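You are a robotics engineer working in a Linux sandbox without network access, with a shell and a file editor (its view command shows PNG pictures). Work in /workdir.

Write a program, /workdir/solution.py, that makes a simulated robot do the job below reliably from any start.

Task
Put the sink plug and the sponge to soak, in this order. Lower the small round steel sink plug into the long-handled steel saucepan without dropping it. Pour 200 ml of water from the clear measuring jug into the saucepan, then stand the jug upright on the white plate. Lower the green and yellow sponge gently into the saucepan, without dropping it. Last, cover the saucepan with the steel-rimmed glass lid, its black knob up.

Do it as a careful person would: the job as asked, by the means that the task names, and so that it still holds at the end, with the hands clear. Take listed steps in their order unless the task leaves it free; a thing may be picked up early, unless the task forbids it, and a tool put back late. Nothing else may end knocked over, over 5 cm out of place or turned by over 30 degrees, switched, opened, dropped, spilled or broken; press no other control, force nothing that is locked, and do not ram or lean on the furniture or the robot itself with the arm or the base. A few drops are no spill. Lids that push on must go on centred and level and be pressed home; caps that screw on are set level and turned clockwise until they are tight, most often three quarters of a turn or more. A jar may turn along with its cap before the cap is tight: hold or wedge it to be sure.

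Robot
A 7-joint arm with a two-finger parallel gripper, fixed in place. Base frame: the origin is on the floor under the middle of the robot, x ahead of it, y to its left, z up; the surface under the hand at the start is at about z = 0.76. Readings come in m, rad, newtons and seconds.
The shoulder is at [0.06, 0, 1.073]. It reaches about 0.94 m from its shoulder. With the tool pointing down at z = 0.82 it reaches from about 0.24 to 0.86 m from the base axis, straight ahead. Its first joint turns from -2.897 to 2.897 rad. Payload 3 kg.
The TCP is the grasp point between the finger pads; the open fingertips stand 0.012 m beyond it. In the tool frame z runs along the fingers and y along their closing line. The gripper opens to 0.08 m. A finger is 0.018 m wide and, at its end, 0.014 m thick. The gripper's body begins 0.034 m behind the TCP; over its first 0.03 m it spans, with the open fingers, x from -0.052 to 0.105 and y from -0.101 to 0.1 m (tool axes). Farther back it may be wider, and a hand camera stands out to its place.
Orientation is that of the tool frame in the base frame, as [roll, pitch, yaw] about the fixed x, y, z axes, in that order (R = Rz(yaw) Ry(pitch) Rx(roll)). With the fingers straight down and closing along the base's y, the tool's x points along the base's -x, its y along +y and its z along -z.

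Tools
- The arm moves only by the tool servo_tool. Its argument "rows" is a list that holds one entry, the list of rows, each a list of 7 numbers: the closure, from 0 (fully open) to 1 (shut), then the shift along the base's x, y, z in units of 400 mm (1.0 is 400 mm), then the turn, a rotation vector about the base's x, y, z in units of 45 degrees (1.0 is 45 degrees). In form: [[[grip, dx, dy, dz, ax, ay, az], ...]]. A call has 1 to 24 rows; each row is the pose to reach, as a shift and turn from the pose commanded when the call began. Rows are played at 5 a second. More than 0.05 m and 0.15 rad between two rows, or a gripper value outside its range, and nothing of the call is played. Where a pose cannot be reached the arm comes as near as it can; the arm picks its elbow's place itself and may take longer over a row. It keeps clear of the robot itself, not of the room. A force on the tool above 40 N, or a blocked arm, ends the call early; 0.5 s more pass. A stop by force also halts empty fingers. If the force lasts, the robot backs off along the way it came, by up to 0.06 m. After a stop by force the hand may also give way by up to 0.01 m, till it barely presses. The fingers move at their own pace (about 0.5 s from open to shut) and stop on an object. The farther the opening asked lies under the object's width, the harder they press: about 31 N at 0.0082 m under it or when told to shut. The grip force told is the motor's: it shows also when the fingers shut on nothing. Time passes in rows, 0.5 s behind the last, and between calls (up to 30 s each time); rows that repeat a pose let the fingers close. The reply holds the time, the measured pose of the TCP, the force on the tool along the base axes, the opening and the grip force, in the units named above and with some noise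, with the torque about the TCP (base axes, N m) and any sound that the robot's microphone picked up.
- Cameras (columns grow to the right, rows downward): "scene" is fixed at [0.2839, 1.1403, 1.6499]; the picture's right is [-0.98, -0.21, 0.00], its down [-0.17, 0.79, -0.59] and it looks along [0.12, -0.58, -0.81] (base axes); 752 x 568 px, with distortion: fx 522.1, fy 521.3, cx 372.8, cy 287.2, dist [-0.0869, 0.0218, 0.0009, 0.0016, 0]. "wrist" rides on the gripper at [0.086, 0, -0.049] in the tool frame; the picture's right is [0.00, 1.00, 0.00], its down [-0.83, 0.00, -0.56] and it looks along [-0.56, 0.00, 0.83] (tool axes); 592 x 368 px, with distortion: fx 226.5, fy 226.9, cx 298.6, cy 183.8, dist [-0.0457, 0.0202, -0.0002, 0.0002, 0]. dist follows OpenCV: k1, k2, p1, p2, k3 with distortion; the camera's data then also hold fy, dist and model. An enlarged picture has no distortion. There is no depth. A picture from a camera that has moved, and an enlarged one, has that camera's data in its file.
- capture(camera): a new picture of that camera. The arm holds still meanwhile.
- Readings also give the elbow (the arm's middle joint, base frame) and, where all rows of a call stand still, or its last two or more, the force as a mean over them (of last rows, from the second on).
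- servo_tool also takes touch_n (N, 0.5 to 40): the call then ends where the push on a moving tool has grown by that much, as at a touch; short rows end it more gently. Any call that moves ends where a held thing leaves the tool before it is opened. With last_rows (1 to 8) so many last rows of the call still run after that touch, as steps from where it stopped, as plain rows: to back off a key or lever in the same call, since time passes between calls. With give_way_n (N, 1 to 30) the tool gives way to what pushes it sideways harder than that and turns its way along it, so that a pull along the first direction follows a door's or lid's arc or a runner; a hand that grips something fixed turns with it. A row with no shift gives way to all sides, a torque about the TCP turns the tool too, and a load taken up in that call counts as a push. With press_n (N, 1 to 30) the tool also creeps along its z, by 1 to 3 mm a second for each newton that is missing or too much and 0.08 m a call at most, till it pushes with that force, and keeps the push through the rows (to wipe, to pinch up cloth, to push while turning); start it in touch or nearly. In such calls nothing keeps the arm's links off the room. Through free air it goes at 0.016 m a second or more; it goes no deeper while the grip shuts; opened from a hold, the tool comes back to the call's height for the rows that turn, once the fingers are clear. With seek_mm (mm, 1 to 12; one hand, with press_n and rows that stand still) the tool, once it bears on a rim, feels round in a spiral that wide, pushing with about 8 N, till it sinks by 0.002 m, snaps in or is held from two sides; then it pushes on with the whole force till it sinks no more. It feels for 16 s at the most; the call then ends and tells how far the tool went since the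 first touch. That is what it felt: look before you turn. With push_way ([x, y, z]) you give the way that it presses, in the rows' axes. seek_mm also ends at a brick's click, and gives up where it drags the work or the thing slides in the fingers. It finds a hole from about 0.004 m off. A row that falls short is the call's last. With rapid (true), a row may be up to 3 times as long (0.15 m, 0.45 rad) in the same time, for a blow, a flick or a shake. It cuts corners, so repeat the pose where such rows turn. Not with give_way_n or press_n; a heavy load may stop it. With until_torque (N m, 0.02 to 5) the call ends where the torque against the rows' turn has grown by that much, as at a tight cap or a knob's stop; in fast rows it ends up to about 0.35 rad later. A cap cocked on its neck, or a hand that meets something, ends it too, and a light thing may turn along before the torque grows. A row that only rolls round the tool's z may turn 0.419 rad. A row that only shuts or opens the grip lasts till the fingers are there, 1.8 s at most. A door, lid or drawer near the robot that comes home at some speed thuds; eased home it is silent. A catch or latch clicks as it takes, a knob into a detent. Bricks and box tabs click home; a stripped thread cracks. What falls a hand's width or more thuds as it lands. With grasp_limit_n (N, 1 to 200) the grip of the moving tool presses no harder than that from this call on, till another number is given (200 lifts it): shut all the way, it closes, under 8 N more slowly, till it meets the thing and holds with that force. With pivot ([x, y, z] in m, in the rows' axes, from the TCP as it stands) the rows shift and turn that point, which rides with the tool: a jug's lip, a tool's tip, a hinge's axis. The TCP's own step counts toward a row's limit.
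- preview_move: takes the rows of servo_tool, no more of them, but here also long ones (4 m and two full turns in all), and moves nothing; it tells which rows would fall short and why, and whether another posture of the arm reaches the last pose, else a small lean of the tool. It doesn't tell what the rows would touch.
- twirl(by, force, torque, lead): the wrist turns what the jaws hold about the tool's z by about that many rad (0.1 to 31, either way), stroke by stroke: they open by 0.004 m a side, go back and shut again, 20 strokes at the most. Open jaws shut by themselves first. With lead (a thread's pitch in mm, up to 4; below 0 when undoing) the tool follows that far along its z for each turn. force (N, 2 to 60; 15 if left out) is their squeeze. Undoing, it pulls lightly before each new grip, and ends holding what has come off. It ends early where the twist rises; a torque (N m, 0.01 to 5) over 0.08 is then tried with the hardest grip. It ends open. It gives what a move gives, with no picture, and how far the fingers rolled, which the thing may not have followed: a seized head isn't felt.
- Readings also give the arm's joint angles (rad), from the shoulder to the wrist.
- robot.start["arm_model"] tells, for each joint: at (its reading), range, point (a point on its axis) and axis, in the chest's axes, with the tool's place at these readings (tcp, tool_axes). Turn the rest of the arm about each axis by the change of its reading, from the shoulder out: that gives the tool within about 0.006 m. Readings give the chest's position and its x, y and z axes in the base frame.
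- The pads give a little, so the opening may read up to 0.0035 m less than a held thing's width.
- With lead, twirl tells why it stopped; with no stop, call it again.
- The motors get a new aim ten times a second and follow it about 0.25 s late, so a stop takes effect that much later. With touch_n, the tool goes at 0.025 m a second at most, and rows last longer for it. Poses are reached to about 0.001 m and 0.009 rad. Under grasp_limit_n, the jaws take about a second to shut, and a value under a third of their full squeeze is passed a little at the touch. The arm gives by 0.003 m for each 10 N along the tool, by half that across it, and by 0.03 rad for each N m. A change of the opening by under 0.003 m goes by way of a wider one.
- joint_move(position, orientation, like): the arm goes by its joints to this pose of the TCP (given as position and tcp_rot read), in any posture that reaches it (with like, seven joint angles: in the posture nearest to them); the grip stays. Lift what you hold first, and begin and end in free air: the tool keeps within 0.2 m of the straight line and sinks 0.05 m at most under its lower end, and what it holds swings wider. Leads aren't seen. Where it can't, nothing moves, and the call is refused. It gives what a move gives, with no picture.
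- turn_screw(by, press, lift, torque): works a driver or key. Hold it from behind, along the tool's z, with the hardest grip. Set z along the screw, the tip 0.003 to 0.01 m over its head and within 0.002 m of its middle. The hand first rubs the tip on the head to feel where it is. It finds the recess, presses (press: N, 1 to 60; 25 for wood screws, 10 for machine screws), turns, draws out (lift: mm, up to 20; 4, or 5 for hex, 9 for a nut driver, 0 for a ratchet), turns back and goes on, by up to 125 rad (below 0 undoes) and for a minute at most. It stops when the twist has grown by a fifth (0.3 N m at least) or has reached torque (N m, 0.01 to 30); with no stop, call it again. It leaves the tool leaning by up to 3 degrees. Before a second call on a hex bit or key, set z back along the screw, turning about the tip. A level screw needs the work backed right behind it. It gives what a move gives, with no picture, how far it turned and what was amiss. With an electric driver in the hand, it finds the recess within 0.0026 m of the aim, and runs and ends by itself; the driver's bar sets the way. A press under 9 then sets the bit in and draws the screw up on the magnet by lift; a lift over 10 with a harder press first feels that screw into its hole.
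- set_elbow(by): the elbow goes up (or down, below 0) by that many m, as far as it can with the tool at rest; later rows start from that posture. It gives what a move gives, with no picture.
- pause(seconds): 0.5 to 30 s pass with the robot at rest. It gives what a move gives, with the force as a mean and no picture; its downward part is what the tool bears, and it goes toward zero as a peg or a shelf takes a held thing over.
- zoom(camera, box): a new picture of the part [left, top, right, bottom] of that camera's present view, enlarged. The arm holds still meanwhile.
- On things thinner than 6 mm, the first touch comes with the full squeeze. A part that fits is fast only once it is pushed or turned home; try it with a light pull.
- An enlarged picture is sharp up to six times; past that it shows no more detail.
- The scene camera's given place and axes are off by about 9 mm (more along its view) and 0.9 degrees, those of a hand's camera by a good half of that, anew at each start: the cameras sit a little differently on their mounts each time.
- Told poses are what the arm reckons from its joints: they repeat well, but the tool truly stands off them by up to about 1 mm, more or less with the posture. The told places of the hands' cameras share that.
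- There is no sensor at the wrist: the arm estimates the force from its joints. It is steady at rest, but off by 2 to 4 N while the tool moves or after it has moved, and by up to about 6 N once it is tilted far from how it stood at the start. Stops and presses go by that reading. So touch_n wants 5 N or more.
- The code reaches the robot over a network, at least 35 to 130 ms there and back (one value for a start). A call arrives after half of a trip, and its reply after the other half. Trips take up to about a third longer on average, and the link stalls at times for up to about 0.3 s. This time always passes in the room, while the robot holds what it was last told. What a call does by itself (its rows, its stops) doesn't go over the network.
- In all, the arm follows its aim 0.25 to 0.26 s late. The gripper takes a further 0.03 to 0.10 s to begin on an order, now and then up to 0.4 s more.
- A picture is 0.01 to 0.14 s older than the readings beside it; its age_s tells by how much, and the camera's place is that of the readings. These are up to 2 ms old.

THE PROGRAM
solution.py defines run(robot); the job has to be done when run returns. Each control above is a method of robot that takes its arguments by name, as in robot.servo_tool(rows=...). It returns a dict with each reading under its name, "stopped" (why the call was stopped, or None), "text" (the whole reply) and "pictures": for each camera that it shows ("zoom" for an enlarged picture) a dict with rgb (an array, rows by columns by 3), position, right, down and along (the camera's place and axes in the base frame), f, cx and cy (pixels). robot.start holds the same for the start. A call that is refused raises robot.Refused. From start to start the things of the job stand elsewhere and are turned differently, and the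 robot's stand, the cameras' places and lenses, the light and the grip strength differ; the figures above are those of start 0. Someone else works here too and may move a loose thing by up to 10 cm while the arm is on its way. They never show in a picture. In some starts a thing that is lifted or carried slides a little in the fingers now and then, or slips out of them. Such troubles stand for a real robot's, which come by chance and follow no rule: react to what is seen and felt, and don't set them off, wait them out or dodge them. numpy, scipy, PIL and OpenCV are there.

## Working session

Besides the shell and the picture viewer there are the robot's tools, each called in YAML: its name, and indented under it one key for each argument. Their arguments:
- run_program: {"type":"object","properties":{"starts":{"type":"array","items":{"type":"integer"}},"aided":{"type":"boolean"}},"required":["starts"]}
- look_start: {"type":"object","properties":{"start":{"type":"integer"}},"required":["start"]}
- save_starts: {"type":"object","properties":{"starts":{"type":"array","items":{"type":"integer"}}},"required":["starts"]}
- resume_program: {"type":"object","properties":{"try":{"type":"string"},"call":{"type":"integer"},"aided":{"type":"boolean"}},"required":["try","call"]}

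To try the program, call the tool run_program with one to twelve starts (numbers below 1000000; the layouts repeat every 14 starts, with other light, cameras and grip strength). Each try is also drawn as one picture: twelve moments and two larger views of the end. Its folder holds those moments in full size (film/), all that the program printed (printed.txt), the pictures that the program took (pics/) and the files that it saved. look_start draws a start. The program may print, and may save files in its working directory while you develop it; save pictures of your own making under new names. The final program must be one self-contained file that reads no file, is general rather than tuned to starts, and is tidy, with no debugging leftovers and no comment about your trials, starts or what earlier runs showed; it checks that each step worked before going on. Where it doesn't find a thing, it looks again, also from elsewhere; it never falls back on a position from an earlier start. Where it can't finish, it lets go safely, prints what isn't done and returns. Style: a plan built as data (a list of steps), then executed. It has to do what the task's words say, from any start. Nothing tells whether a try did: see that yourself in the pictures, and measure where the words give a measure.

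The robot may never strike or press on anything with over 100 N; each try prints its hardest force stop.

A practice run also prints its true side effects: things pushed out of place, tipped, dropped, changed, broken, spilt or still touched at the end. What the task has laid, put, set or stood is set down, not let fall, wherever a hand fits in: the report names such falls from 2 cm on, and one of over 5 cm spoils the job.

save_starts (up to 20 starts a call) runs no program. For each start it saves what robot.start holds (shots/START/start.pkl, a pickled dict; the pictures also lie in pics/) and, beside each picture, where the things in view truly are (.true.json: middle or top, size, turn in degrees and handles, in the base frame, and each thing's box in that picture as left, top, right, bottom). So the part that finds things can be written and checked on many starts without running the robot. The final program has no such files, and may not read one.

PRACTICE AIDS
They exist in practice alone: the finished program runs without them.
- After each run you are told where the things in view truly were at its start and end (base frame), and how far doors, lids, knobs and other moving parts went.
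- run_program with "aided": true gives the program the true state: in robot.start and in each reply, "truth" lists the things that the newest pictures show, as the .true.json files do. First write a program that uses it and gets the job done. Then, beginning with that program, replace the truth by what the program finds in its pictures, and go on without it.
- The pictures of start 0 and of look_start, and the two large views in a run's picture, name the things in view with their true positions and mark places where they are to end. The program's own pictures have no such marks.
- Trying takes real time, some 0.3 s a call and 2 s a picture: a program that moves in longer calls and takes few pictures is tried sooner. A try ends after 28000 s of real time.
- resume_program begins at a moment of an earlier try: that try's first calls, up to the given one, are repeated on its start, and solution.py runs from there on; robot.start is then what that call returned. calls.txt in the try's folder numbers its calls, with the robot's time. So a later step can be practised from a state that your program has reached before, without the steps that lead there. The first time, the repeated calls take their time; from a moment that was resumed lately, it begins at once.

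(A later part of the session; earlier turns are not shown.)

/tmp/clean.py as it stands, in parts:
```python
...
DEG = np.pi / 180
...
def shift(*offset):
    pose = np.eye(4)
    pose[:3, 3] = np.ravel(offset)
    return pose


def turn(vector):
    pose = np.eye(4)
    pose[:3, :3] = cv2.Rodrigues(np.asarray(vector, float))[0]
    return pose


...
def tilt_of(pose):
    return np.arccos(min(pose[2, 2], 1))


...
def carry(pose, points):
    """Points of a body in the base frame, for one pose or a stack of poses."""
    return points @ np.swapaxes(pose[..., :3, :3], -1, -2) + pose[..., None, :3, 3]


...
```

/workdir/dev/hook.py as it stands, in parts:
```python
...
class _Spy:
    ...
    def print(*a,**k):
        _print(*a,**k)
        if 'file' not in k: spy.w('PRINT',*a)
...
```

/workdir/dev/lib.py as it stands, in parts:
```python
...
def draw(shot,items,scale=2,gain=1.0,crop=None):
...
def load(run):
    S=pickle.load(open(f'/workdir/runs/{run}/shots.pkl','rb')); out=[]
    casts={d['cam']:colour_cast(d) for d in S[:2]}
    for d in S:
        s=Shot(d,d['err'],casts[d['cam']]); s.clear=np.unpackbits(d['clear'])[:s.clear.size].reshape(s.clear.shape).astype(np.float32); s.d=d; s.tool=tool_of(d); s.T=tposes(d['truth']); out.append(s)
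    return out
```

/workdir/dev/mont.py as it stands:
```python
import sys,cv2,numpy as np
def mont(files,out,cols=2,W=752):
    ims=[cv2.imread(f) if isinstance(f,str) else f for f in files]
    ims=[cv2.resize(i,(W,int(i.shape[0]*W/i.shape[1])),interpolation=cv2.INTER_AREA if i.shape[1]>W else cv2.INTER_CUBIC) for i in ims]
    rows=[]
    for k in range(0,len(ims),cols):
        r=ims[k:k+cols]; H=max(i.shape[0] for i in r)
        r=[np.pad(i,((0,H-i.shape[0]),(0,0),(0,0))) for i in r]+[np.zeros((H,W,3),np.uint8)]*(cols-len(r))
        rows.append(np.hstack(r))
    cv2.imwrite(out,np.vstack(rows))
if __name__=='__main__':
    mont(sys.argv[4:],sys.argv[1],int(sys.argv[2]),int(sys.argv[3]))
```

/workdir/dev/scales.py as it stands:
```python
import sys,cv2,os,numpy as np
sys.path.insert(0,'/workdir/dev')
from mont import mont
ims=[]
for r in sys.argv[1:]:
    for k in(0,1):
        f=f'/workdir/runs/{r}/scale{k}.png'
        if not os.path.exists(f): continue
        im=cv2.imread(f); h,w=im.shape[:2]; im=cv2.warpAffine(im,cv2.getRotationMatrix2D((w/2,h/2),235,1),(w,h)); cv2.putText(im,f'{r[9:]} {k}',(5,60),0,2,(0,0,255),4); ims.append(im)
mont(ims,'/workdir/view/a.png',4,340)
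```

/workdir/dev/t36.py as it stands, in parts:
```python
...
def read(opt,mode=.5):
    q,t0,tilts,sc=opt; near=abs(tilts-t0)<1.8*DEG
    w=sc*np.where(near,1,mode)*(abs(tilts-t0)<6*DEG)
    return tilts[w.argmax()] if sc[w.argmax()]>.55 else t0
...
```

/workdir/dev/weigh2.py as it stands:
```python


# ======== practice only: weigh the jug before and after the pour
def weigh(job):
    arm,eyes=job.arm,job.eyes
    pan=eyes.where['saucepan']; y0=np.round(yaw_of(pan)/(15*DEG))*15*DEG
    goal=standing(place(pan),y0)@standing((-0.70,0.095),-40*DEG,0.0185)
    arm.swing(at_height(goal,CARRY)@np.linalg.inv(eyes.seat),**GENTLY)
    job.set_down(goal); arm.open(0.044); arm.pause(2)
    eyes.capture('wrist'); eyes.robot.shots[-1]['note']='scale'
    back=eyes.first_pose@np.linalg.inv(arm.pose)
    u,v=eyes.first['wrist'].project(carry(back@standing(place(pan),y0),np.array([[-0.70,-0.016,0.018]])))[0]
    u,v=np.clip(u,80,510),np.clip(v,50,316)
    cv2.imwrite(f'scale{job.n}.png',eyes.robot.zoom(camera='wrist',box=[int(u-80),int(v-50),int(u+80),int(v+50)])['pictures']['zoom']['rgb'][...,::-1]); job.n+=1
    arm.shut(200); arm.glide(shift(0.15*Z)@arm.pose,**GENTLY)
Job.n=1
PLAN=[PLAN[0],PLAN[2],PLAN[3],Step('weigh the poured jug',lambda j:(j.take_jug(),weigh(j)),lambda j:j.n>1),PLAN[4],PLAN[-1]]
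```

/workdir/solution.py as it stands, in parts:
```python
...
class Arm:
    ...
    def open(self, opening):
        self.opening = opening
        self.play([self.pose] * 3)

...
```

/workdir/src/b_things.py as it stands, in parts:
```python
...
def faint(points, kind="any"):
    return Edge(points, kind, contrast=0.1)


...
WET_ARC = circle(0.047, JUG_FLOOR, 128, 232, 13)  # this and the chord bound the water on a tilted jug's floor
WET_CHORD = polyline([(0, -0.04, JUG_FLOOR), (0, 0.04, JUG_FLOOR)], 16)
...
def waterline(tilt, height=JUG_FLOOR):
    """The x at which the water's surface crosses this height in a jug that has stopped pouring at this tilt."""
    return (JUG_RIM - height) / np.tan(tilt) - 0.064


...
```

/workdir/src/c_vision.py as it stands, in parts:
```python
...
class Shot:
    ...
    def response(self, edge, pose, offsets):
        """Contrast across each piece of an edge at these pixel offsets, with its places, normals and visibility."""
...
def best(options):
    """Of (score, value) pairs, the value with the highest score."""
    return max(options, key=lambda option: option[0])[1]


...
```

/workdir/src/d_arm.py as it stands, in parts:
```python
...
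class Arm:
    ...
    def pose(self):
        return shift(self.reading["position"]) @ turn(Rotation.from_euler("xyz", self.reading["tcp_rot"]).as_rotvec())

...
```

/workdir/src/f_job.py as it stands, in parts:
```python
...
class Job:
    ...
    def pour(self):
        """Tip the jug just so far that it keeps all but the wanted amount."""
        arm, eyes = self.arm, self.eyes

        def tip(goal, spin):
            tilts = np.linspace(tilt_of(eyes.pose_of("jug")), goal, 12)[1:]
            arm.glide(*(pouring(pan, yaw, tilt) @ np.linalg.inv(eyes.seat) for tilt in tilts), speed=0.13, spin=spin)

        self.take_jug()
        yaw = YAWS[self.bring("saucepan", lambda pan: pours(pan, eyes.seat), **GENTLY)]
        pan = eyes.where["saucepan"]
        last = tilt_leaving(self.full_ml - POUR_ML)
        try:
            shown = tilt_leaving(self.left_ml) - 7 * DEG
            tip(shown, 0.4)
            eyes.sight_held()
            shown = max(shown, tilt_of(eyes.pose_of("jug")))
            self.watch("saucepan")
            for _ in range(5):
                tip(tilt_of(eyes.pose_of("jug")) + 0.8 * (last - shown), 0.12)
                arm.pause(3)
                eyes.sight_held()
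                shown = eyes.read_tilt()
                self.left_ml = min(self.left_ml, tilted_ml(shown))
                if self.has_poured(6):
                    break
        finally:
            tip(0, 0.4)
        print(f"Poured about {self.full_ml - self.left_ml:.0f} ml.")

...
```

```bash
cd /workdir/dev && cat > t67.py <<'EOF'
from lib import *
ims=[]
for run,ids in (('048_start3034',(22,25)),('048_start3032',(25,))):
  S=load(run)
  for i in ids:
    shot=S[i]; pose=shot.d; T=np.eye(4); T[:3,3]=shot.d['tcp']; T[:3,:3]=Rotation.from_euler('xyz',shot.d['rot']).as_matrix(); pose=T@shot.d['seat']
    def contrast(points, poses, percentile):
        along = shot.response(faint(points, "step"), np.array(poses), np.zeros(1))[0][..., 0]
        return np.percentile(along, percentile, axis=1)
    eye, offsets = shot.picture["position"], np.arange(-6, 6, 0.05) * DEG
    floors = [shift(eye) @ turn(angle * DEG * pose[:3, 1]) @ shift(-eye) @ pose for angle in np.arange(-1, 1, 0.02)]
    c=contrast(WET_ARC, floors, 10); floor = best([(0.15, pose), *zip(c, floors)])
    L = [floor @ shift(waterline(tilt_of(pose) + offset) * X) for offset in offsets]
    sc=contrast(WET_CHORD, L, 50); print(run,i,'tilt %.1f'%(tilt_of(pose)/DEG),'arc %.2f at %.2f'%(c.max(),np.arange(-1,1,.02)[c.argmax()]),'chord %.2f at %.2f'%(sc.max(),offsets[sc.argmax()]/DEG),'min %.2f at %.2f'%(sc.min(),offsets[sc.argmin()]/DEG))
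    ims.append(draw(shot,[carry(floor,WET_ARC),carry(L[120],WET_CHORD)],2,gain=1.3,crop=1.6))
mont(ims,'/workdir/view/a.png',3,520)
EOF
rm -f ../view/a.png; python t67.py
```

```text
048_start3034 22 tilt 68.8 arc -0.03 at 0.78 chord 0.41 at 0.80 min -0.20 at 4.00
048_start3034 25 tilt 72.1 arc -0.03 at -1.00 chord 0.56 at -0.10 min -0.11 at 3.15
048_start3032 25 tilt 71.9 arc 0.45 at -0.12 chord 1.02 at 0.10 min -0.10 at 4.60
```

View /workdir/view/a.png

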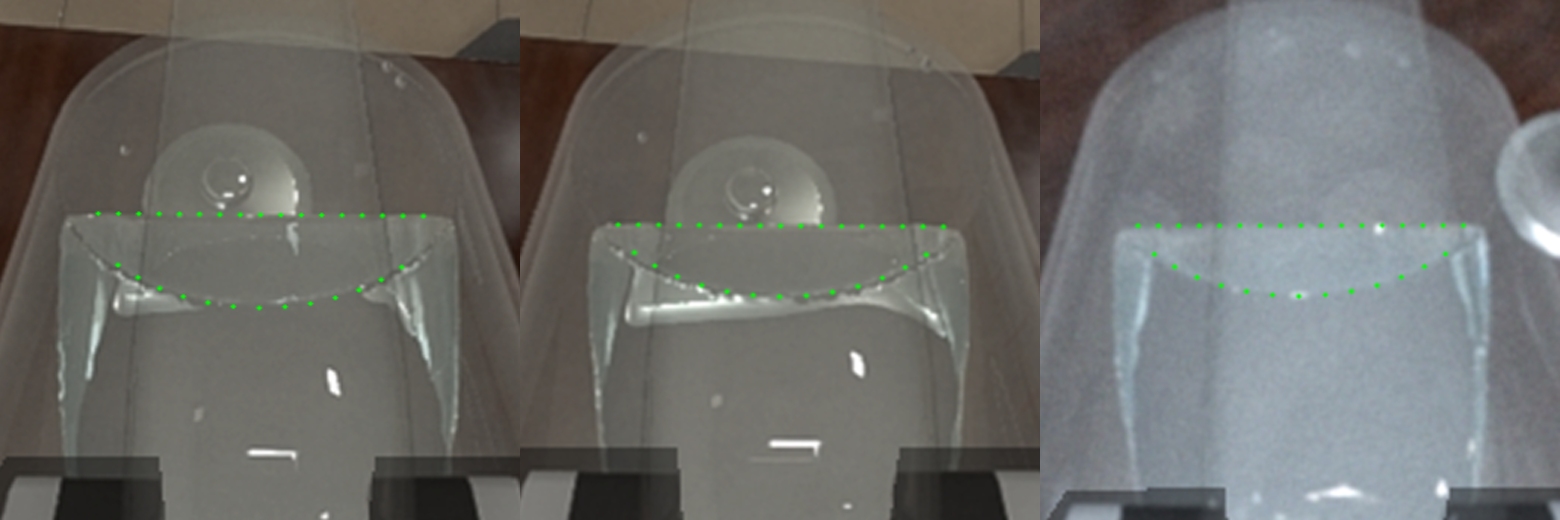

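```bash
cd /workdir && sed -i 's/if self.has_poured(6):/if self.has_poured(4):/' src/f_job.py && grep -n "has_poured" src/f_job.py && cat src/*.py dev/weigh2.py dev/hook.py > solution.py
```

```text
245:                if self.has_poured(4):
318:    def has_poured(self, slack):
344:    Step(f"pour {POUR_ML} ml into the saucepan", Job.pour, Job.has_poured, (10,)),
```

run_program:
  starts: [3025,3027,3029,3031,3033,3035,3037]
  aided: true

```text
start 3025: the program ran to its end; ended at 191 s after 94 calls; force stops 0; side effects: none; picture: runs/049_start3025/film.png
truly, at the start (base frame, m): plug middle [0.259, 0.393, 0.773], turned -33.0 degrees; saucepan middle [0.433, 0.65, 0.809], turned 0.0 degrees; measuring jug middle [0.175, 0.67, 0.832], turned 0.0 degrees; side plate middle [0.298, 0.875, 0.77], turned -76.0 degrees; sponge middle [0.108, 0.481, 0.776]; saucepan lid middle [0.555, 0.419, 0.789], turned 88.0 degrees; storage jar lid middle [0.005, 0.665, 0.894], turned 12.0 degrees; storage jar middle [0.005, 0.665, 0.829], turned 12.0 degrees; spoon middle [-0.105, 0.685, 0.769], turned 94.0 degrees; teaspoon middle [-0.17, 0.675, 0.767], turned 87.0 degrees; kitchen scale tare button middle [-0.295, 0.634, 0.779], slid to -0.0 (shut 0.0, open 0.002)
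truly, at the end (base frame, m): plug middle [0.259, 0.393, 0.773], turned -33.0 degrees; saucepan middle [0.433, 0.65, 0.809], turned 0.0 degrees; measuring jug middle [0.296, 0.86, 0.839], turned -97.0 degrees; side plate middle [0.298, 0.875, 0.77], turned -76.0 degrees; sponge middle [0.108, 0.481, 0.776]; saucepan lid middle [0.555, 0.419, 0.789], turned 88.0 degrees; big grinder jar middle [0.527, 0.9, 0.833], turned 0.0 degrees; storage jar lid middle [0.005, 0.665, 0.894], turned 12.0 degrees; storage jar middle [0.005, 0.665, 0.829], turned 12.0 degrees; flour sieve middle [0.315, 1.085, 0.784], turned 0.0 degrees; steel milk jug middle [0.159, 1.084, 0.828], turned 150.0 degrees
truly, parts that move: kitchen scale tare button slides from 0 (shut) to 2 (open) mm: -0 at the start, -0 to -0 on the way, -0 at the end; big grinder jar lid pin slides from 0 (shut) to 3 (open) mm: -0 at the start, -0 to -0 on the way, -0 at the end
The jug holds about 296 ml.
Poured about 197 ml.
All steps are done.

start 3027: the program ran to its end; ended at 162 s after 82 calls; force stops 0; side effects: none; picture: runs/049_start3027/film.png
truly, at the start (base frame, m): plug middle [0.248, 0.383, 0.773], turned 80.0 degrees; saucepan middle [0.483, 0.65, 0.809], turned 0.0 degrees; measuring jug middle [0.209, 0.618, 0.832], turned -95.0 degrees; side plate middle [0.209, 0.887, 0.77], turned 87.0 degrees; sponge middle [0.078, 0.441, 0.776]; saucepan lid middle [0.643, 0.413, 0.789], turned -79.0 degrees; storage jar lid middle [0.055, 0.665, 0.894], turned 12.0 degrees; storage jar middle [0.055, 0.665, 0.829], turned 12.0 degrees
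truly, at the end (base frame, m): saucepan middle [0.483, 0.65, 0.809], turned 0.0 degrees; measuring jug middle [0.212, 0.873, 0.839], turned -88.0 degrees; side plate middle [0.209, 0.887, 0.77], turned 87.0 degrees; sponge middle [0.078, 0.441, 0.776]; saucepan lid middle [0.643, 0.413, 0.789], turned -79.0 degrees; storage jar lid middle [0.055, 0.665, 0.894], turned 12.0 degrees; storage jar middle [0.055, 0.665, 0.829], turned 12.0 degrees; almond bowl middle [0.03, 0.865, 0.783], turned 0.0 degrees; steel milk jug middle [0.209, 1.084, 0.828], turned 150.0 degrees; cardamom bowl middle [0.035, 0.975, 0.774], turned 0.0 degrees; spice pot lid middle [0.04, 1.095, 0.844], turned 0.0 degrees; spoon middle [-0.055, 0.685, 0.769], turned 94.0 degrees; cashew bowl middle [-0.09, 0.825, 0.78], turned 0.0 degrees; spice pot middle [0.04, 1.095, 0.804], turned 0.0 degrees; pistachio bowl middle [-0.07, 0.94, 0.777], turned 0.0 degrees; flour sieve middle [0.365, 1.085, 0.784], turned 0.0 degrees
truly, parts that move: kitchen scale tare button slides from 0 (shut) to 2 (open) mm: -0 at the start, -0 to -0 on the way, -0 at the end
The jug holds about 297 ml.
Poured about 202 ml.
All steps are done.

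start 3029: the program ran to its end; ended at 156 s after 82 calls; force stops 0; side effects: none; picture: runs/049_start3029/film.png
truly, at the start (base frame, m): plug middle [0.562, -0.057, 0.773], turned -39.0 degrees; saucepan middle [0.766, 0.083, 0.809], turned -45.0 degrees; measuring jug middle [0.597, 0.28, 0.832], turned -45.0 degrees; side plate middle [0.771, 0.417, 0.77], turned -45.0 degrees; sponge middle [0.339, 0.221, 0.776]; saucepan lid middle [0.808, -0.262, 0.789], turned 48.0 degrees
truly, at the end (base frame, m): plug middle [0.562, -0.057, 0.773], turned -39.0 degrees; saucepan middle [0.766, 0.083, 0.809], turned -45.0 degrees; measuring jug middle [0.764, 0.405, 0.839], turned -129.0 degrees; side plate middle [0.771, 0.417, 0.77], turned -45.0 degrees; sponge middle [0.339, 0.221, 0.776]; saucepan lid middle [0.808, -0.262, 0.789], turned 48.0 degrees; storage jar lid middle [0.474, 0.396, 0.894], turned -33.0 degrees; storage jar middle [0.474, 0.396, 0.829], turned -33.0 degrees; almond bowl middle [0.598, 0.555, 0.783], turned -45.0 degrees; steel milk jug middle [0.879, 0.583, 0.828], turned 105.0 degrees; big grinder jar middle [1.009, 0.193, 0.833], turned -45.0 degrees; cardamom bowl middle [0.679, 0.629, 0.774], turned -45.0 degrees; flour sieve middle [0.99, 0.474, 0.784], turned -45.0 degrees; spice pot lid middle [0.767, 0.711, 0.844], turned -45.0 degrees
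truly, parts that move: kitchen scale tare button slides from 0 (shut) to 2 (open) mm: -0 at the start, -0 to -0 on the way, -0 at the end
The jug holds about 296 ml.
Poured about 199 ml.
All steps are done.

start 3031: the program ran to its end; ended at 171 s after 87 calls; force stops 0; side effects: none; picture: runs/049_start3031/film.png
truly, at the start (base frame, m): plug middle [0.384, 0.385, 0.773], turned 173.0 degrees; saucepan middle [0.483, 0.55, 0.809], turned 0.0 degrees; measuring jug middle [0.225, 0.57, 0.832], turned 0.0 degrees; side plate middle [0.222, 0.777, 0.77], turned 178.0 degrees; sponge middle [0.252, 0.37, 0.776]; saucepan lid middle [0.599, 0.348, 0.789], turned -96.0 degrees; storage jar lid middle [0.055, 0.565, 0.894], turned 12.0 degrees; storage jar middle [0.055, 0.565, 0.829], turned 12.0 degrees
truly, at the end (base frame, m): plug middle [0.384, 0.385, 0.773], turned 173.0 degrees; saucepan middle [0.483, 0.55, 0.809], turned 0.0 degrees; measuring jug middle [0.227, 0.76, 0.839], turned -81.0 degrees; side plate middle [0.222, 0.777, 0.77], turned 178.0 degrees; sponge middle [0.252, 0.37, 0.776]; saucepan lid middle [0.599, 0.348, 0.789], turned -96.0 degrees; storage jar lid middle [0.055, 0.565, 0.894], turned 12.0 degrees; storage jar middle [0.055, 0.565, 0.829], turned 12.0 degrees; almond bowl middle [0.03, 0.765, 0.783], turned 0.0 degrees; steel milk jug middle [0.209, 0.984, 0.828], turned 150.0 degrees; cardamom bowl middle [0.035, 0.875, 0.774], turned 0.0 degrees; spice pot lid middle [0.04, 0.995, 0.844], turned 0.0 degrees; big grinder jar middle [0.577, 0.8, 0.833], turned 0.0 degrees; flour sieve middle [0.365, 0.985, 0.784], turned 0.0 degrees
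truly, parts that move: kitchen scale tare button slides from 0 (shut) to 2 (open) mm: -0 at the start, -0 to -0 on the way, -0 at the end
The jug holds about 294 ml.
Poured about 206 ml.
All steps are done.

start 3033: the program ran to its end; ended at 160 s after 82 calls; force stops 0; side effects: none; picture: runs/049_start3033/film.png
truly, at the start (base frame, m): plug middle [0.546, -0.065, 0.773], turned -149.0 degrees; saucepan middle [0.801, 0.047, 0.809], turned -45.0 degrees; measuring jug middle [0.633, 0.244, 0.832], turned -45.0 degrees; side plate middle [0.783, 0.359, 0.77], turned -41.0 degrees; sponge middle [0.433, 0.071, 0.776]; saucepan lid middle [0.815, -0.276, 0.789], turned -41.0 degrees; storage jar lid middle [0.509, 0.361, 0.894], turned -33.0 degrees; storage jar middle [0.509, 0.361, 0.829], turned -33.0 degrees
truly, at the end (base frame, m): plug middle [0.546, -0.065, 0.773], turned -149.0 degrees; saucepan middle [0.801, 0.047, 0.809], turned -45.0 degrees; measuring jug middle [0.769, 0.348, 0.839], turned -131.0 degrees; side plate middle [0.783, 0.359, 0.77], turned -41.0 degrees; sponge middle [0.433, 0.071, 0.776]; saucepan lid middle [0.815, -0.276, 0.789], turned -41.0 degrees; storage jar lid middle [0.509, 0.361, 0.894], turned -33.0 degrees; storage jar middle [0.509, 0.361, 0.829], turned -33.0 degrees; almond bowl middle [0.633, 0.52, 0.783], turned -45.0 degrees; steel milk jug middle [0.914, 0.548, 0.828], turned 105.0 degrees; big grinder jar middle [1.044, 0.158, 0.833], turned -45.0 degrees; cardamom bowl middle [0.714, 0.594, 0.774], turned -45.0 degrees
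truly, parts that move: kitchen scale tare button slides from 0 (shut) to 2 (open) mm: -0 at the start, -0 to -0 on the way, -0 at the end
The jug holds about 301 ml.
Poured about 200 ml.
All steps are done.

start 3035: the program ran to its end; ended at 156 s after 82 calls; force stops 0; side effects: none; picture: runs/049_start3035/film.png
truly, at the start (base frame, m): plug middle [0.412, 0.291, 0.773], turned -8.0 degrees; saucepan middle [0.483, 0.55, 0.809], turned 0.0 degrees; measuring jug middle [0.225, 0.57, 0.832], turned 0.0 degrees; side plate middle [0.25, 0.79, 0.77], turned 0.0 degrees; sponge middle [0.076, 0.395, 0.776]; saucepan lid middle [0.821, 0.361, 0.789], turned -80.0 degrees; storage jar lid middle [0.055, 0.565, 0.894], turned 12.0 degrees; storage jar middle [0.055, 0.565, 0.829], turned 12.0 degrees; spoon middle [-0.055, 0.585, 0.769], turned 94.0 degrees; teaspoon middle [-0.12, 0.575, 0.767], turned 87.0 degrees
truly, at the end (base frame, m): plug middle [0.412, 0.291, 0.773], turned -8.0 degrees; saucepan middle [0.483, 0.55, 0.809], turned 0.0 degrees; measuring jug middle [0.255, 0.775, 0.839], turned -81.0 degrees; side plate middle [0.25, 0.79, 0.77], turned 0.0 degrees; sponge middle [0.076, 0.395, 0.776]; saucepan lid middle [0.821, 0.361, 0.789], turned -80.0 degrees; storage jar lid middle [0.055, 0.565, 0.894], turned 12.0 degrees; storage jar middle [0.055, 0.565, 0.829], turned 12.0 degrees; steel milk jug middle [0.209, 0.984, 0.828], turned 150.0 degrees; almond bowl middle [0.03, 0.765, 0.783], turned 0.0 degrees; big grinder jar middle [0.577, 0.8, 0.833], turned 0.0 degrees; flour sieve middle [0.365, 0.985, 0.784], turned 0.0 degrees; cardamom bowl middle [0.035, 0.875, 0.774], turned 0.0 degrees; spice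 pot lid middle [0.04, 0.995, 0.844], turned 0.0 degrees
truly, parts that move: kitchen scale tare button slides from 0 (shut) to 2 (open) mm: -0 at the start, -0 to -0 on the way, -0 at the end
The jug holds about 298 ml.
Poured about 197 ml.
All steps are done.

start 3037: the program ran to its end; ended at 162 s after 82 calls; force stops 0; side effects: none; picture: runs/049_start3037/film.png
truly, at the start (base frame, m): plug middle [0.457, 0.34, 0.773], turned -138.0 degrees; saucepan middle [0.533, 0.6, 0.809], turned 0.0 degrees; measuring jug middle [0.275, 0.62, 0.832], turned 0.0 degrees; side plate middle [0.317, 0.823, 0.77], turned -106.0 degrees; sponge middle [0.256, 0.427, 0.776]; saucepan lid middle [0.692, 0.386, 0.789], turned 15.0 degrees
truly, at the end (base frame, m): plug middle [0.457, 0.34, 0.773], turned -138.0 degrees; saucepan middle [0.533, 0.6, 0.809], turned 0.0 degrees; measuring jug middle [0.318, 0.807, 0.839], turned -98.0 degrees; side plate middle [0.317, 0.823, 0.77], turned -106.0 degrees; sponge middle [0.256, 0.427, 0.776]; saucepan lid middle [0.692, 0.386, 0.789], turned 15.0 degrees; storage jar lid middle [0.105, 0.615, 0.894], turned 12.0 degrees; storage jar middle [0.105, 0.615, 0.829], turned 12.0 degrees; almond bowl middle [0.08, 0.815, 0.783], turned 0.0 degrees; steel milk jug middle [0.259, 1.034, 0.828], turned 150.0 degrees; big grinder jar middle [0.627, 0.85, 0.833], turned 0.0 degrees; cardamom bowl middle [0.085, 0.925, 0.774], turned 0.0 degrees; spice pot lid middle [0.09, 1.045, 0.844], turned 0.0 degrees; flour sieve middle [0.415, 1.035, 0.784], turned 0.0 degrees
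truly, parts that move: kitchen scale tare button slides from 0 (shut) to 2 (open) mm: -0 at the start, -0 to -0 on the way, -0 at the end
The jug holds about 302 ml.
Poured about 197 ml.
All steps are done.
```

```bash
cd /workdir && rm -f view/a.png && python dev/scales.py $(cd runs; ls -d 049_*) && cat src/*.py > solution.py; for r in runs/049_start3031 runs/049_start3025; do echo $r; grep "read_tilt\|^sight_held" $r/log.txt | sed -e 's/<[^>]*yaw [-0-9.]* tilt \([0-9.]*\)> grip.*true yaw [-0-9.]*/mine \1 true/' | sed -e 's/\[[0-9]*s\]//; s/sight_held () -> None//; s/read_tilt () -> [0-9.]*/ =>/' | tr -d '\n' | sed 's/ ml/ ml\n/g' | cut -c1-200 | head -6; echo; done
```

```text
runs/049_start3031
 0.75 sh12 mine 0.0 true tilt 1  0.55 sh16 mine 54.5 true tilt 55  0.67 sh20 mine 70.1 true tilt 69  => 70.0 deg 135 ml
  0.53 sh23 mine 72.8 true tilt 72  => 71.3 deg 116 ml
  0.64 sh26 mine 74.0 true tilt 73  => 72.6 deg 99 ml
  0.62 sh29 mine 74.5 true tilt 73  => 73.4 deg 88 ml
  0.72 sh32 mine 1.0 true tilt 1  0.42 sh35 mine 0.2 true tilt 1 

runs/049_start3025
 0.65 sh14 mine 0.4 true tilt 2  0.70 sh18 mine 54.1 true tilt 55  0.62 sh22 mine 70.0 true tilt 70  => 69.7 deg 141 ml
  0.57 sh25 mine 72.4 true tilt 72  => 72.2 deg 104 ml
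  0.61 sh28 mine 72.5 true tilt 73  => 72.5 deg 100 ml
  0.64 sh31 mine 72.1 true tilt 72  => 72.6 deg 99 ml
  0.71 sh34 mine 0.9 true tilt 1  0.47 sh37 mine 1.3 true tilt 1 
```

View /workdir/view/a.png

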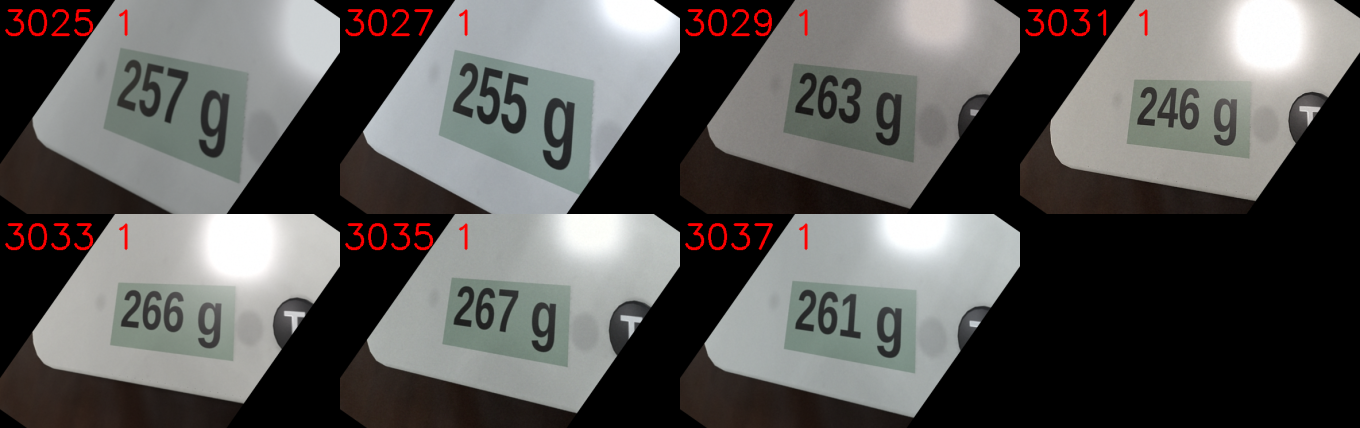

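```bash
cd /workdir && cat src/*.py > solution.py && rm -rf src_bak_050 && cp -r src src_bak_050 && awk 'length>120' solution.py; wc -l solution.py; python - <<'EOF'
import ast,re,collections
s=open('/workdir/solution.py').read(); t=ast.parse(s)
words=collections.Counter(re.findall(r'[A-Za-z_]\w*',s)); names=set()
for n in ast.walk(t):
    if isinstance(n,(ast.FunctionDef,ast.ClassDef)): names.add(n.name)
    elif isinstance(n,ast.Name) and isinstance(n.ctx,ast.Store): names.add(n.id)
    elif isinstance(n,ast.Attribute) and isinstance(n.ctx,ast.Store): names.add(n.attr)
    elif isinstance(n,ast.alias): names.add((n.asname or n.name))
    elif isinstance(n,ast.arg): names.add(n.arg)
print('unused:',[n for n in names if words[n]<2])
EOF
grep -n -i "truth\|open(\"\|open('\|pickle\|imwrite\|trial\|debug\|earlier\|start [0-9]" solution.py; grep -n "print(" solution.py; md5sum solution.py
```

```text
1266 solution.py
unused: ['run']
1108:        print(f"The jug holds about {self.full_ml:.0f} ml.")
1142:        print(f"Poured about {self.full_ml - self.left_ml:.0f} ml.")
1255:            print(f"Setback in '{step.words}': {reason}.")
1264:            print("Not done:", "; ".join(step.words for step in undone))
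1266:    print("All steps are done.")
fa11908c2ac0686a425cb6bdf1c37dca  solution.py
```

run_program:
  starts: [3038,3039,3040,3041,3042,3043,3044]

```text
start 3038: the program ran to its end; ended at 219 s after 128 calls; force stops 0; side effects: none; picture: runs/050_start3038/film.png
truly, at the start (base frame, m): plug middle [0.554, 0.335, 0.773], turned -164.0 degrees; saucepan middle [0.483, 0.6, 0.809], turned 0.0 degrees; measuring jug middle [0.171, 0.427, 0.832], turned 133.0 degrees; side plate middle [0.25, 0.84, 0.77], turned 0.0 degrees; sponge middle [0.443, 0.371, 0.776]; saucepan lid middle [0.753, 0.366, 0.789], turned -99.0 degrees
truly, at the end (base frame, m): saucepan middle [0.483, 0.6, 0.809], turned 0.0 degrees; measuring jug middle [0.247, 0.826, 0.839], turned -101.0 degrees; side plate middle [0.25, 0.84, 0.77], turned 0.0 degrees; sponge middle [0.399, 0.591, 0.798]; saucepan lid middle [0.399, 0.6, 0.875], turned -72.0 degrees; storage jar lid middle [0.055, 0.615, 0.894], turned 12.0 degrees; big grinder jar middle [0.577, 0.85, 0.833], turned 0.0 degrees; storage jar middle [0.055, 0.615, 0.829], turned 12.0 degrees
truly, parts that move: dial turns from 0 (shut) to 355 (open) degrees: 0 at the start, 0 to 0 on the way, 0 at the end; mixer speed dial turns from 0 (shut) to 120 (open) degrees: 0 at the start, 0 to 0 on the way, 0 at the end; mixer pulse button slides from 0 (shut) to 4 (open) mm: -0 at the start, -0 to -0 on the way, -0 at the end
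The jug holds about 300 ml.
Poured about 199 ml.
All steps are done.

start 3039: the program ran to its end; ended at 213 s after 130 calls; force stops 0; side effects: none; picture: runs/050_start3039/film.png
truly, at the start (base frame, m): plug middle [0.259, 0.393, 0.773], turned -33.0 degrees; saucepan middle [0.433, 0.65, 0.809], turned 0.0 degrees; measuring jug middle [0.175, 0.67, 0.832], turned 0.0 degrees; side plate middle [0.298, 0.875, 0.77], turned -76.0 degrees; sponge middle [0.108, 0.481, 0.776]; saucepan lid middle [0.555, 0.419, 0.789], turned 88.0 degrees; storage jar lid middle [0.005, 0.665, 0.894], turned 12.0 degrees
truly, at the end (base frame, m): saucepan middle [0.433, 0.65, 0.809], turned 0.0 degrees; measuring jug middle [0.298, 0.861, 0.839], turned -89.0 degrees; side plate middle [0.298, 0.875, 0.77], turned -76.0 degrees; sponge middle [0.349, 0.643, 0.797]; saucepan lid middle [0.35, 0.651, 0.875], turned 118.0 degrees; storage jar lid middle [0.005, 0.665, 0.894], turned 12.0 degrees; big grinder jar middle [0.527, 0.9, 0.833], turned 0.0 degrees; storage jar middle [0.005, 0.665, 0.829], turned 12.0 degrees
truly, parts that move: big grinder jar lid pin slides from 0 (shut) to 3 (open) mm: -0 at the start, -0 to -0 on the way, -0 at the end; dial turns from 0 (shut) to 355 (open) degrees: 0 at the start, 0 to 0 on the way, 0 at the end
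The jug holds about 297 ml.
Poured about 200 ml.
All steps are done.

start 3040: the program ran to its end; ended at 221 s after 129 calls; force stops 0; side effects: none; picture: runs/050_start3040/film.png
truly, at the start (base frame, m): plug middle [0.238, 0.295, 0.773], turned -5.0 degrees; saucepan middle [0.533, 0.55, 0.809], turned 0.0 degrees; measuring jug middle [0.275, 0.57, 0.832], turned 0.0 degrees; side plate middle [0.34, 0.76, 0.77], turned 179.0 degrees; sponge middle [0.133, 0.393, 0.776]; saucepan lid middle [0.863, 0.319, 0.789], turned -141.0 degrees; storage jar lid middle [0.105, 0.565, 0.894], turned 12.0 degrees; storage jar middle [0.105, 0.565, 0.829], turned 12.0 degrees; spoon middle [-0.005, 0.585, 0.769], turned 94.0 degrees; teaspoon middle [-0.07, 0.575, 0.767], turned 87.0 degrees
truly, at the end (base frame, m): saucepan middle [0.533, 0.55, 0.809], turned 0.0 degrees; measuring jug middle [0.347, 0.746, 0.839], turned -61.0 degrees; side plate middle [0.34, 0.76, 0.77], turned 179.0 degrees; sponge middle [0.452, 0.544, 0.797]; saucepan lid middle [0.45, 0.551, 0.875], turned -112.0 degrees; storage jar lid middle [0.105, 0.565, 0.894], turned 12.0 degrees; big grinder jar middle [0.627, 0.8, 0.833], turned 0.0 degrees; storage jar middle [0.105, 0.565, 0.829], turned 12.0 degrees
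truly, parts that move: kitchen scale tare button slides from 0 (shut) to 2 (open) mm: -0 at the start, -0 to -0 on the way, -0 at the end; dial turns from 0 (shut) to 355 (open) degrees: 0 at the start, 0 to 0 on the way, 0 at the end; mixer speed dial turns from 0 (shut) to 120 (open) degrees: 0 at the start, 0 to 0 on the way, 0 at the end; mixer pulse button slides from 0 (shut) to 4 (open) mm: -0 at the start, -0 to -0 on the way, -0 at the end
The jug holds about 300 ml.
Poured about 198 ml.
All steps are done.

start 3041: the program ran to its end; ended at 233 s after 145 calls; force stops 0; side effects: none; picture: runs/050_start3041/film.png
truly, at the start (base frame, m): plug middle [0.248, 0.383, 0.773], turned 80.0 degrees; saucepan middle [0.483, 0.65, 0.809], turned 0.0 degrees; measuring jug middle [0.209, 0.618, 0.832], turned -95.0 degrees; side plate middle [0.209, 0.887, 0.77], turned 87.0 degrees; sponge middle [0.078, 0.441, 0.776]; saucepan lid middle [0.643, 0.413, 0.789], turned -79.0 degrees; storage jar lid middle [0.055, 0.665, 0.894], turned 12.0 degrees; storage jar middle [0.055, 0.665, 0.829], turned 12.0 degrees
truly, at the end (base frame, m): saucepan middle [0.483, 0.65, 0.809], turned 0.0 degrees; measuring jug middle [0.212, 0.873, 0.839], turned -79.0 degrees; side plate middle [0.209, 0.887, 0.77], turned 87.0 degrees; sponge middle [0.4, 0.642, 0.797]; saucepan lid middle [0.401, 0.649, 0.875], turned -56.0 degrees; storage jar lid middle [0.055, 0.665, 0.894], turned 12.0 degrees; big grinder jar middle [0.577, 0.9, 0.833], turned 0.0 degrees; storage jar middle [0.055, 0.665, 0.829], turned 12.0 degrees
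truly, parts that move: kitchen scale tare button slides from 0 (shut) to 2 (open) mm: -0 at the start, -0 to -0 on the way, -0 at the end; dial turns from 0 (shut) to 355 (open) degrees: 0 at the start, 0 to 0 on the way, 0 at the end
Setback in 'lower the plug into the saucepan': the plug is not where the hand went.
Setback in 'lower the plug into the saucepan': the plug is not where the hand went.
The jug holds about 295 ml.
Poured about 200 ml.
All steps are done.

start 3042: the program ran to its end; ended at 203 s after 124 calls; force stops 0; side effects: none; picture: runs/050_start3042/film.png
truly, at the start (base frame, m): plug middle [0.465, 0.402, 0.773], turned 24.0 degrees; saucepan middle [0.483, 0.55, 0.809], turned 0.0 degrees; measuring jug middle [0.197, 0.556, 0.832], turned -96.0 degrees; side plate middle [0.297, 0.773, 0.77], turned -88.0 degrees; sponge middle [0.27, 0.391, 0.776]; saucepan lid middle [0.641, 0.318, 0.789], turned -179.0 degrees; storage jar lid middle [0.055, 0.565, 0.894], turned 12.0 degrees; storage jar middle [0.055, 0.565, 0.829], turned 12.0 degrees
truly, at the end (base frame, m): plug middle [0.373, 0.514, 0.778], turned 54.0 degrees; saucepan middle [0.483, 0.55, 0.809], turned 0.0 degrees; measuring jug middle [0.304, 0.76, 0.839], turned -60.0 degrees; side plate middle [0.297, 0.773, 0.77], turned -88.0 degrees; sponge middle [0.393, 0.548, 0.797]; saucepan lid middle [0.4, 0.551, 0.875], turned -150.0 degrees; storage jar lid middle [0.055, 0.565, 0.894], turned 12.0 degrees; big grinder jar middle [0.577, 0.8, 0.833], turned 0.0 degrees; storage jar middle [0.055, 0.565, 0.829], turned 12.0 degrees
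truly, parts that move: dial turns from 0 (shut) to 355 (open) degrees: 0 at the start, 0 to 0 on the way, 0 at the end; mixer speed dial turns from 0 (shut) to 120 (open) degrees: 0 at the start, 0 to 0 on the way, 0 at the end
The jug holds about 298 ml.
Poured about 199 ml.
All steps are done.

start 3043: the program ran to its end; ended at 217 s after 125 calls; force stops 0; side effects: none; picture: runs/050_start3043/film.png
truly, at the start (base frame, m): plug middle [0.562, -0.057, 0.773], turned -39.0 degrees; saucepan middle [0.766, 0.083, 0.809], turned -45.0 degrees; measuring jug middle [0.597, 0.28, 0.832], turned -45.0 degrees; side plate middle [0.771, 0.417, 0.77], turned -45.0 degrees; sponge middle [0.339, 0.221, 0.776]; saucepan lid middle [0.808, -0.261, 0.789], turned 48.0 degrees
truly, at the end (base frame, m): saucepan middle [0.766, 0.083, 0.809], turned -45.0 degrees; measuring jug middle [0.765, 0.403, 0.839], turned -110.0 degrees; side plate middle [0.771, 0.418, 0.77], turned -45.0 degrees; sponge middle [0.702, 0.136, 0.797]; saucepan lid middle [0.707, 0.142, 0.875], turned 82.0 degrees; storage jar lid middle [0.474, 0.396, 0.894], turned -33.0 degrees; big grinder jar middle [1.009, 0.194, 0.833], turned -45.0 degrees; storage jar middle [0.474, 0.396, 0.829], turned -33.0 degrees
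truly, parts that move: kitchen scale tare button slides from 0 (shut) to 2 (open) mm: -0 at the start, -0 to -0 on the way, -0 at the end; dial turns from 0 (shut) to 355 (open) degrees: 0 at the start, 0 to 0 on the way, 0 at the end; mixer speed dial turns from 0 (shut) to 120 (open) degrees: 0 at the start, 0 to 0 on the way, 0 at the end; mixer pulse button slides from 0 (shut) to 4 (open) mm: -0 at the start, -0 to -0 on the way, -0 at the end; small grinder jar beater turns from 0 (shut) to 360 (open) degrees: -0 at the start, -0 to -0 on the way, -0 at the end; big grinder jar lid pin slides from 0 (shut) to 3 (open) mm: -0 at the start, -0 to -0 on the way, -0 at the end
The jug holds about 299 ml.
Poured about 200 ml.
All steps are done.

start 3044: the program ran to its end; ended at 211 s after 124 calls; force stops 0; side effects: none; picture: runs/050_start3044/film.png
truly, at the start (base frame, m): plug middle [0.232, 0.488, 0.773], turned -80.0 degrees; saucepan middle [0.483, 0.6, 0.809], turned 0.0 degrees; measuring jug middle [0.225, 0.62, 0.832], turned 0.0 degrees; side plate middle [0.284, 0.824, 0.77], turned -106.0 degrees; sponge middle [0.051, 0.476, 0.776]; saucepan lid middle [0.678, 0.395, 0.789], turned -93.0 degrees; storage jar lid middle [0.055, 0.615, 0.894], turned 12.0 degrees; storage jar middle [0.055, 0.615, 0.829], turned 12.0 degrees; spoon middle [-0.055, 0.635, 0.769], turned 94.0 degrees; teaspoon middle [-0.12, 0.625, 0.767], turned 87.0 degrees; kitchen scale tare button middle [-0.245, 0.584, 0.779], slid to -0.0 (shut 0.0, open 0.002)
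truly, at the end (base frame, m): saucepan middle [0.483, 0.6, 0.809], turned 0.0 degrees; measuring jug middle [0.285, 0.809, 0.839], turned -90.0 degrees; side plate middle [0.284, 0.824, 0.77], turned -106.0 degrees; sponge middle [0.4, 0.592, 0.797]; saucepan lid middle [0.4, 0.6, 0.875], turned -64.0 degrees; storage jar lid middle [0.055, 0.615, 0.894], turned 12.0 degrees; big grinder jar middle [0.577, 0.85, 0.833], turned 0.0 degrees; storage jar middle [0.055, 0.615, 0.829], turned 12.0 degrees
truly, parts that move: kitchen scale tare button slides from 0 (shut) to 2 (open) mm: -0 at the start, -0 to -0 on the way, -0 at the end; dial turns from 0 (shut) to 355 (open) degrees: 0 at the start, 0 to 0 on the way, 0 at the end; mixer speed dial turns from 0 (shut) to 120 (open) degrees: 0 at the start, 0 to 0 on the way, 0 at the end
The jug holds about 298 ml.
Poured about 196 ml.
All steps are done.
```

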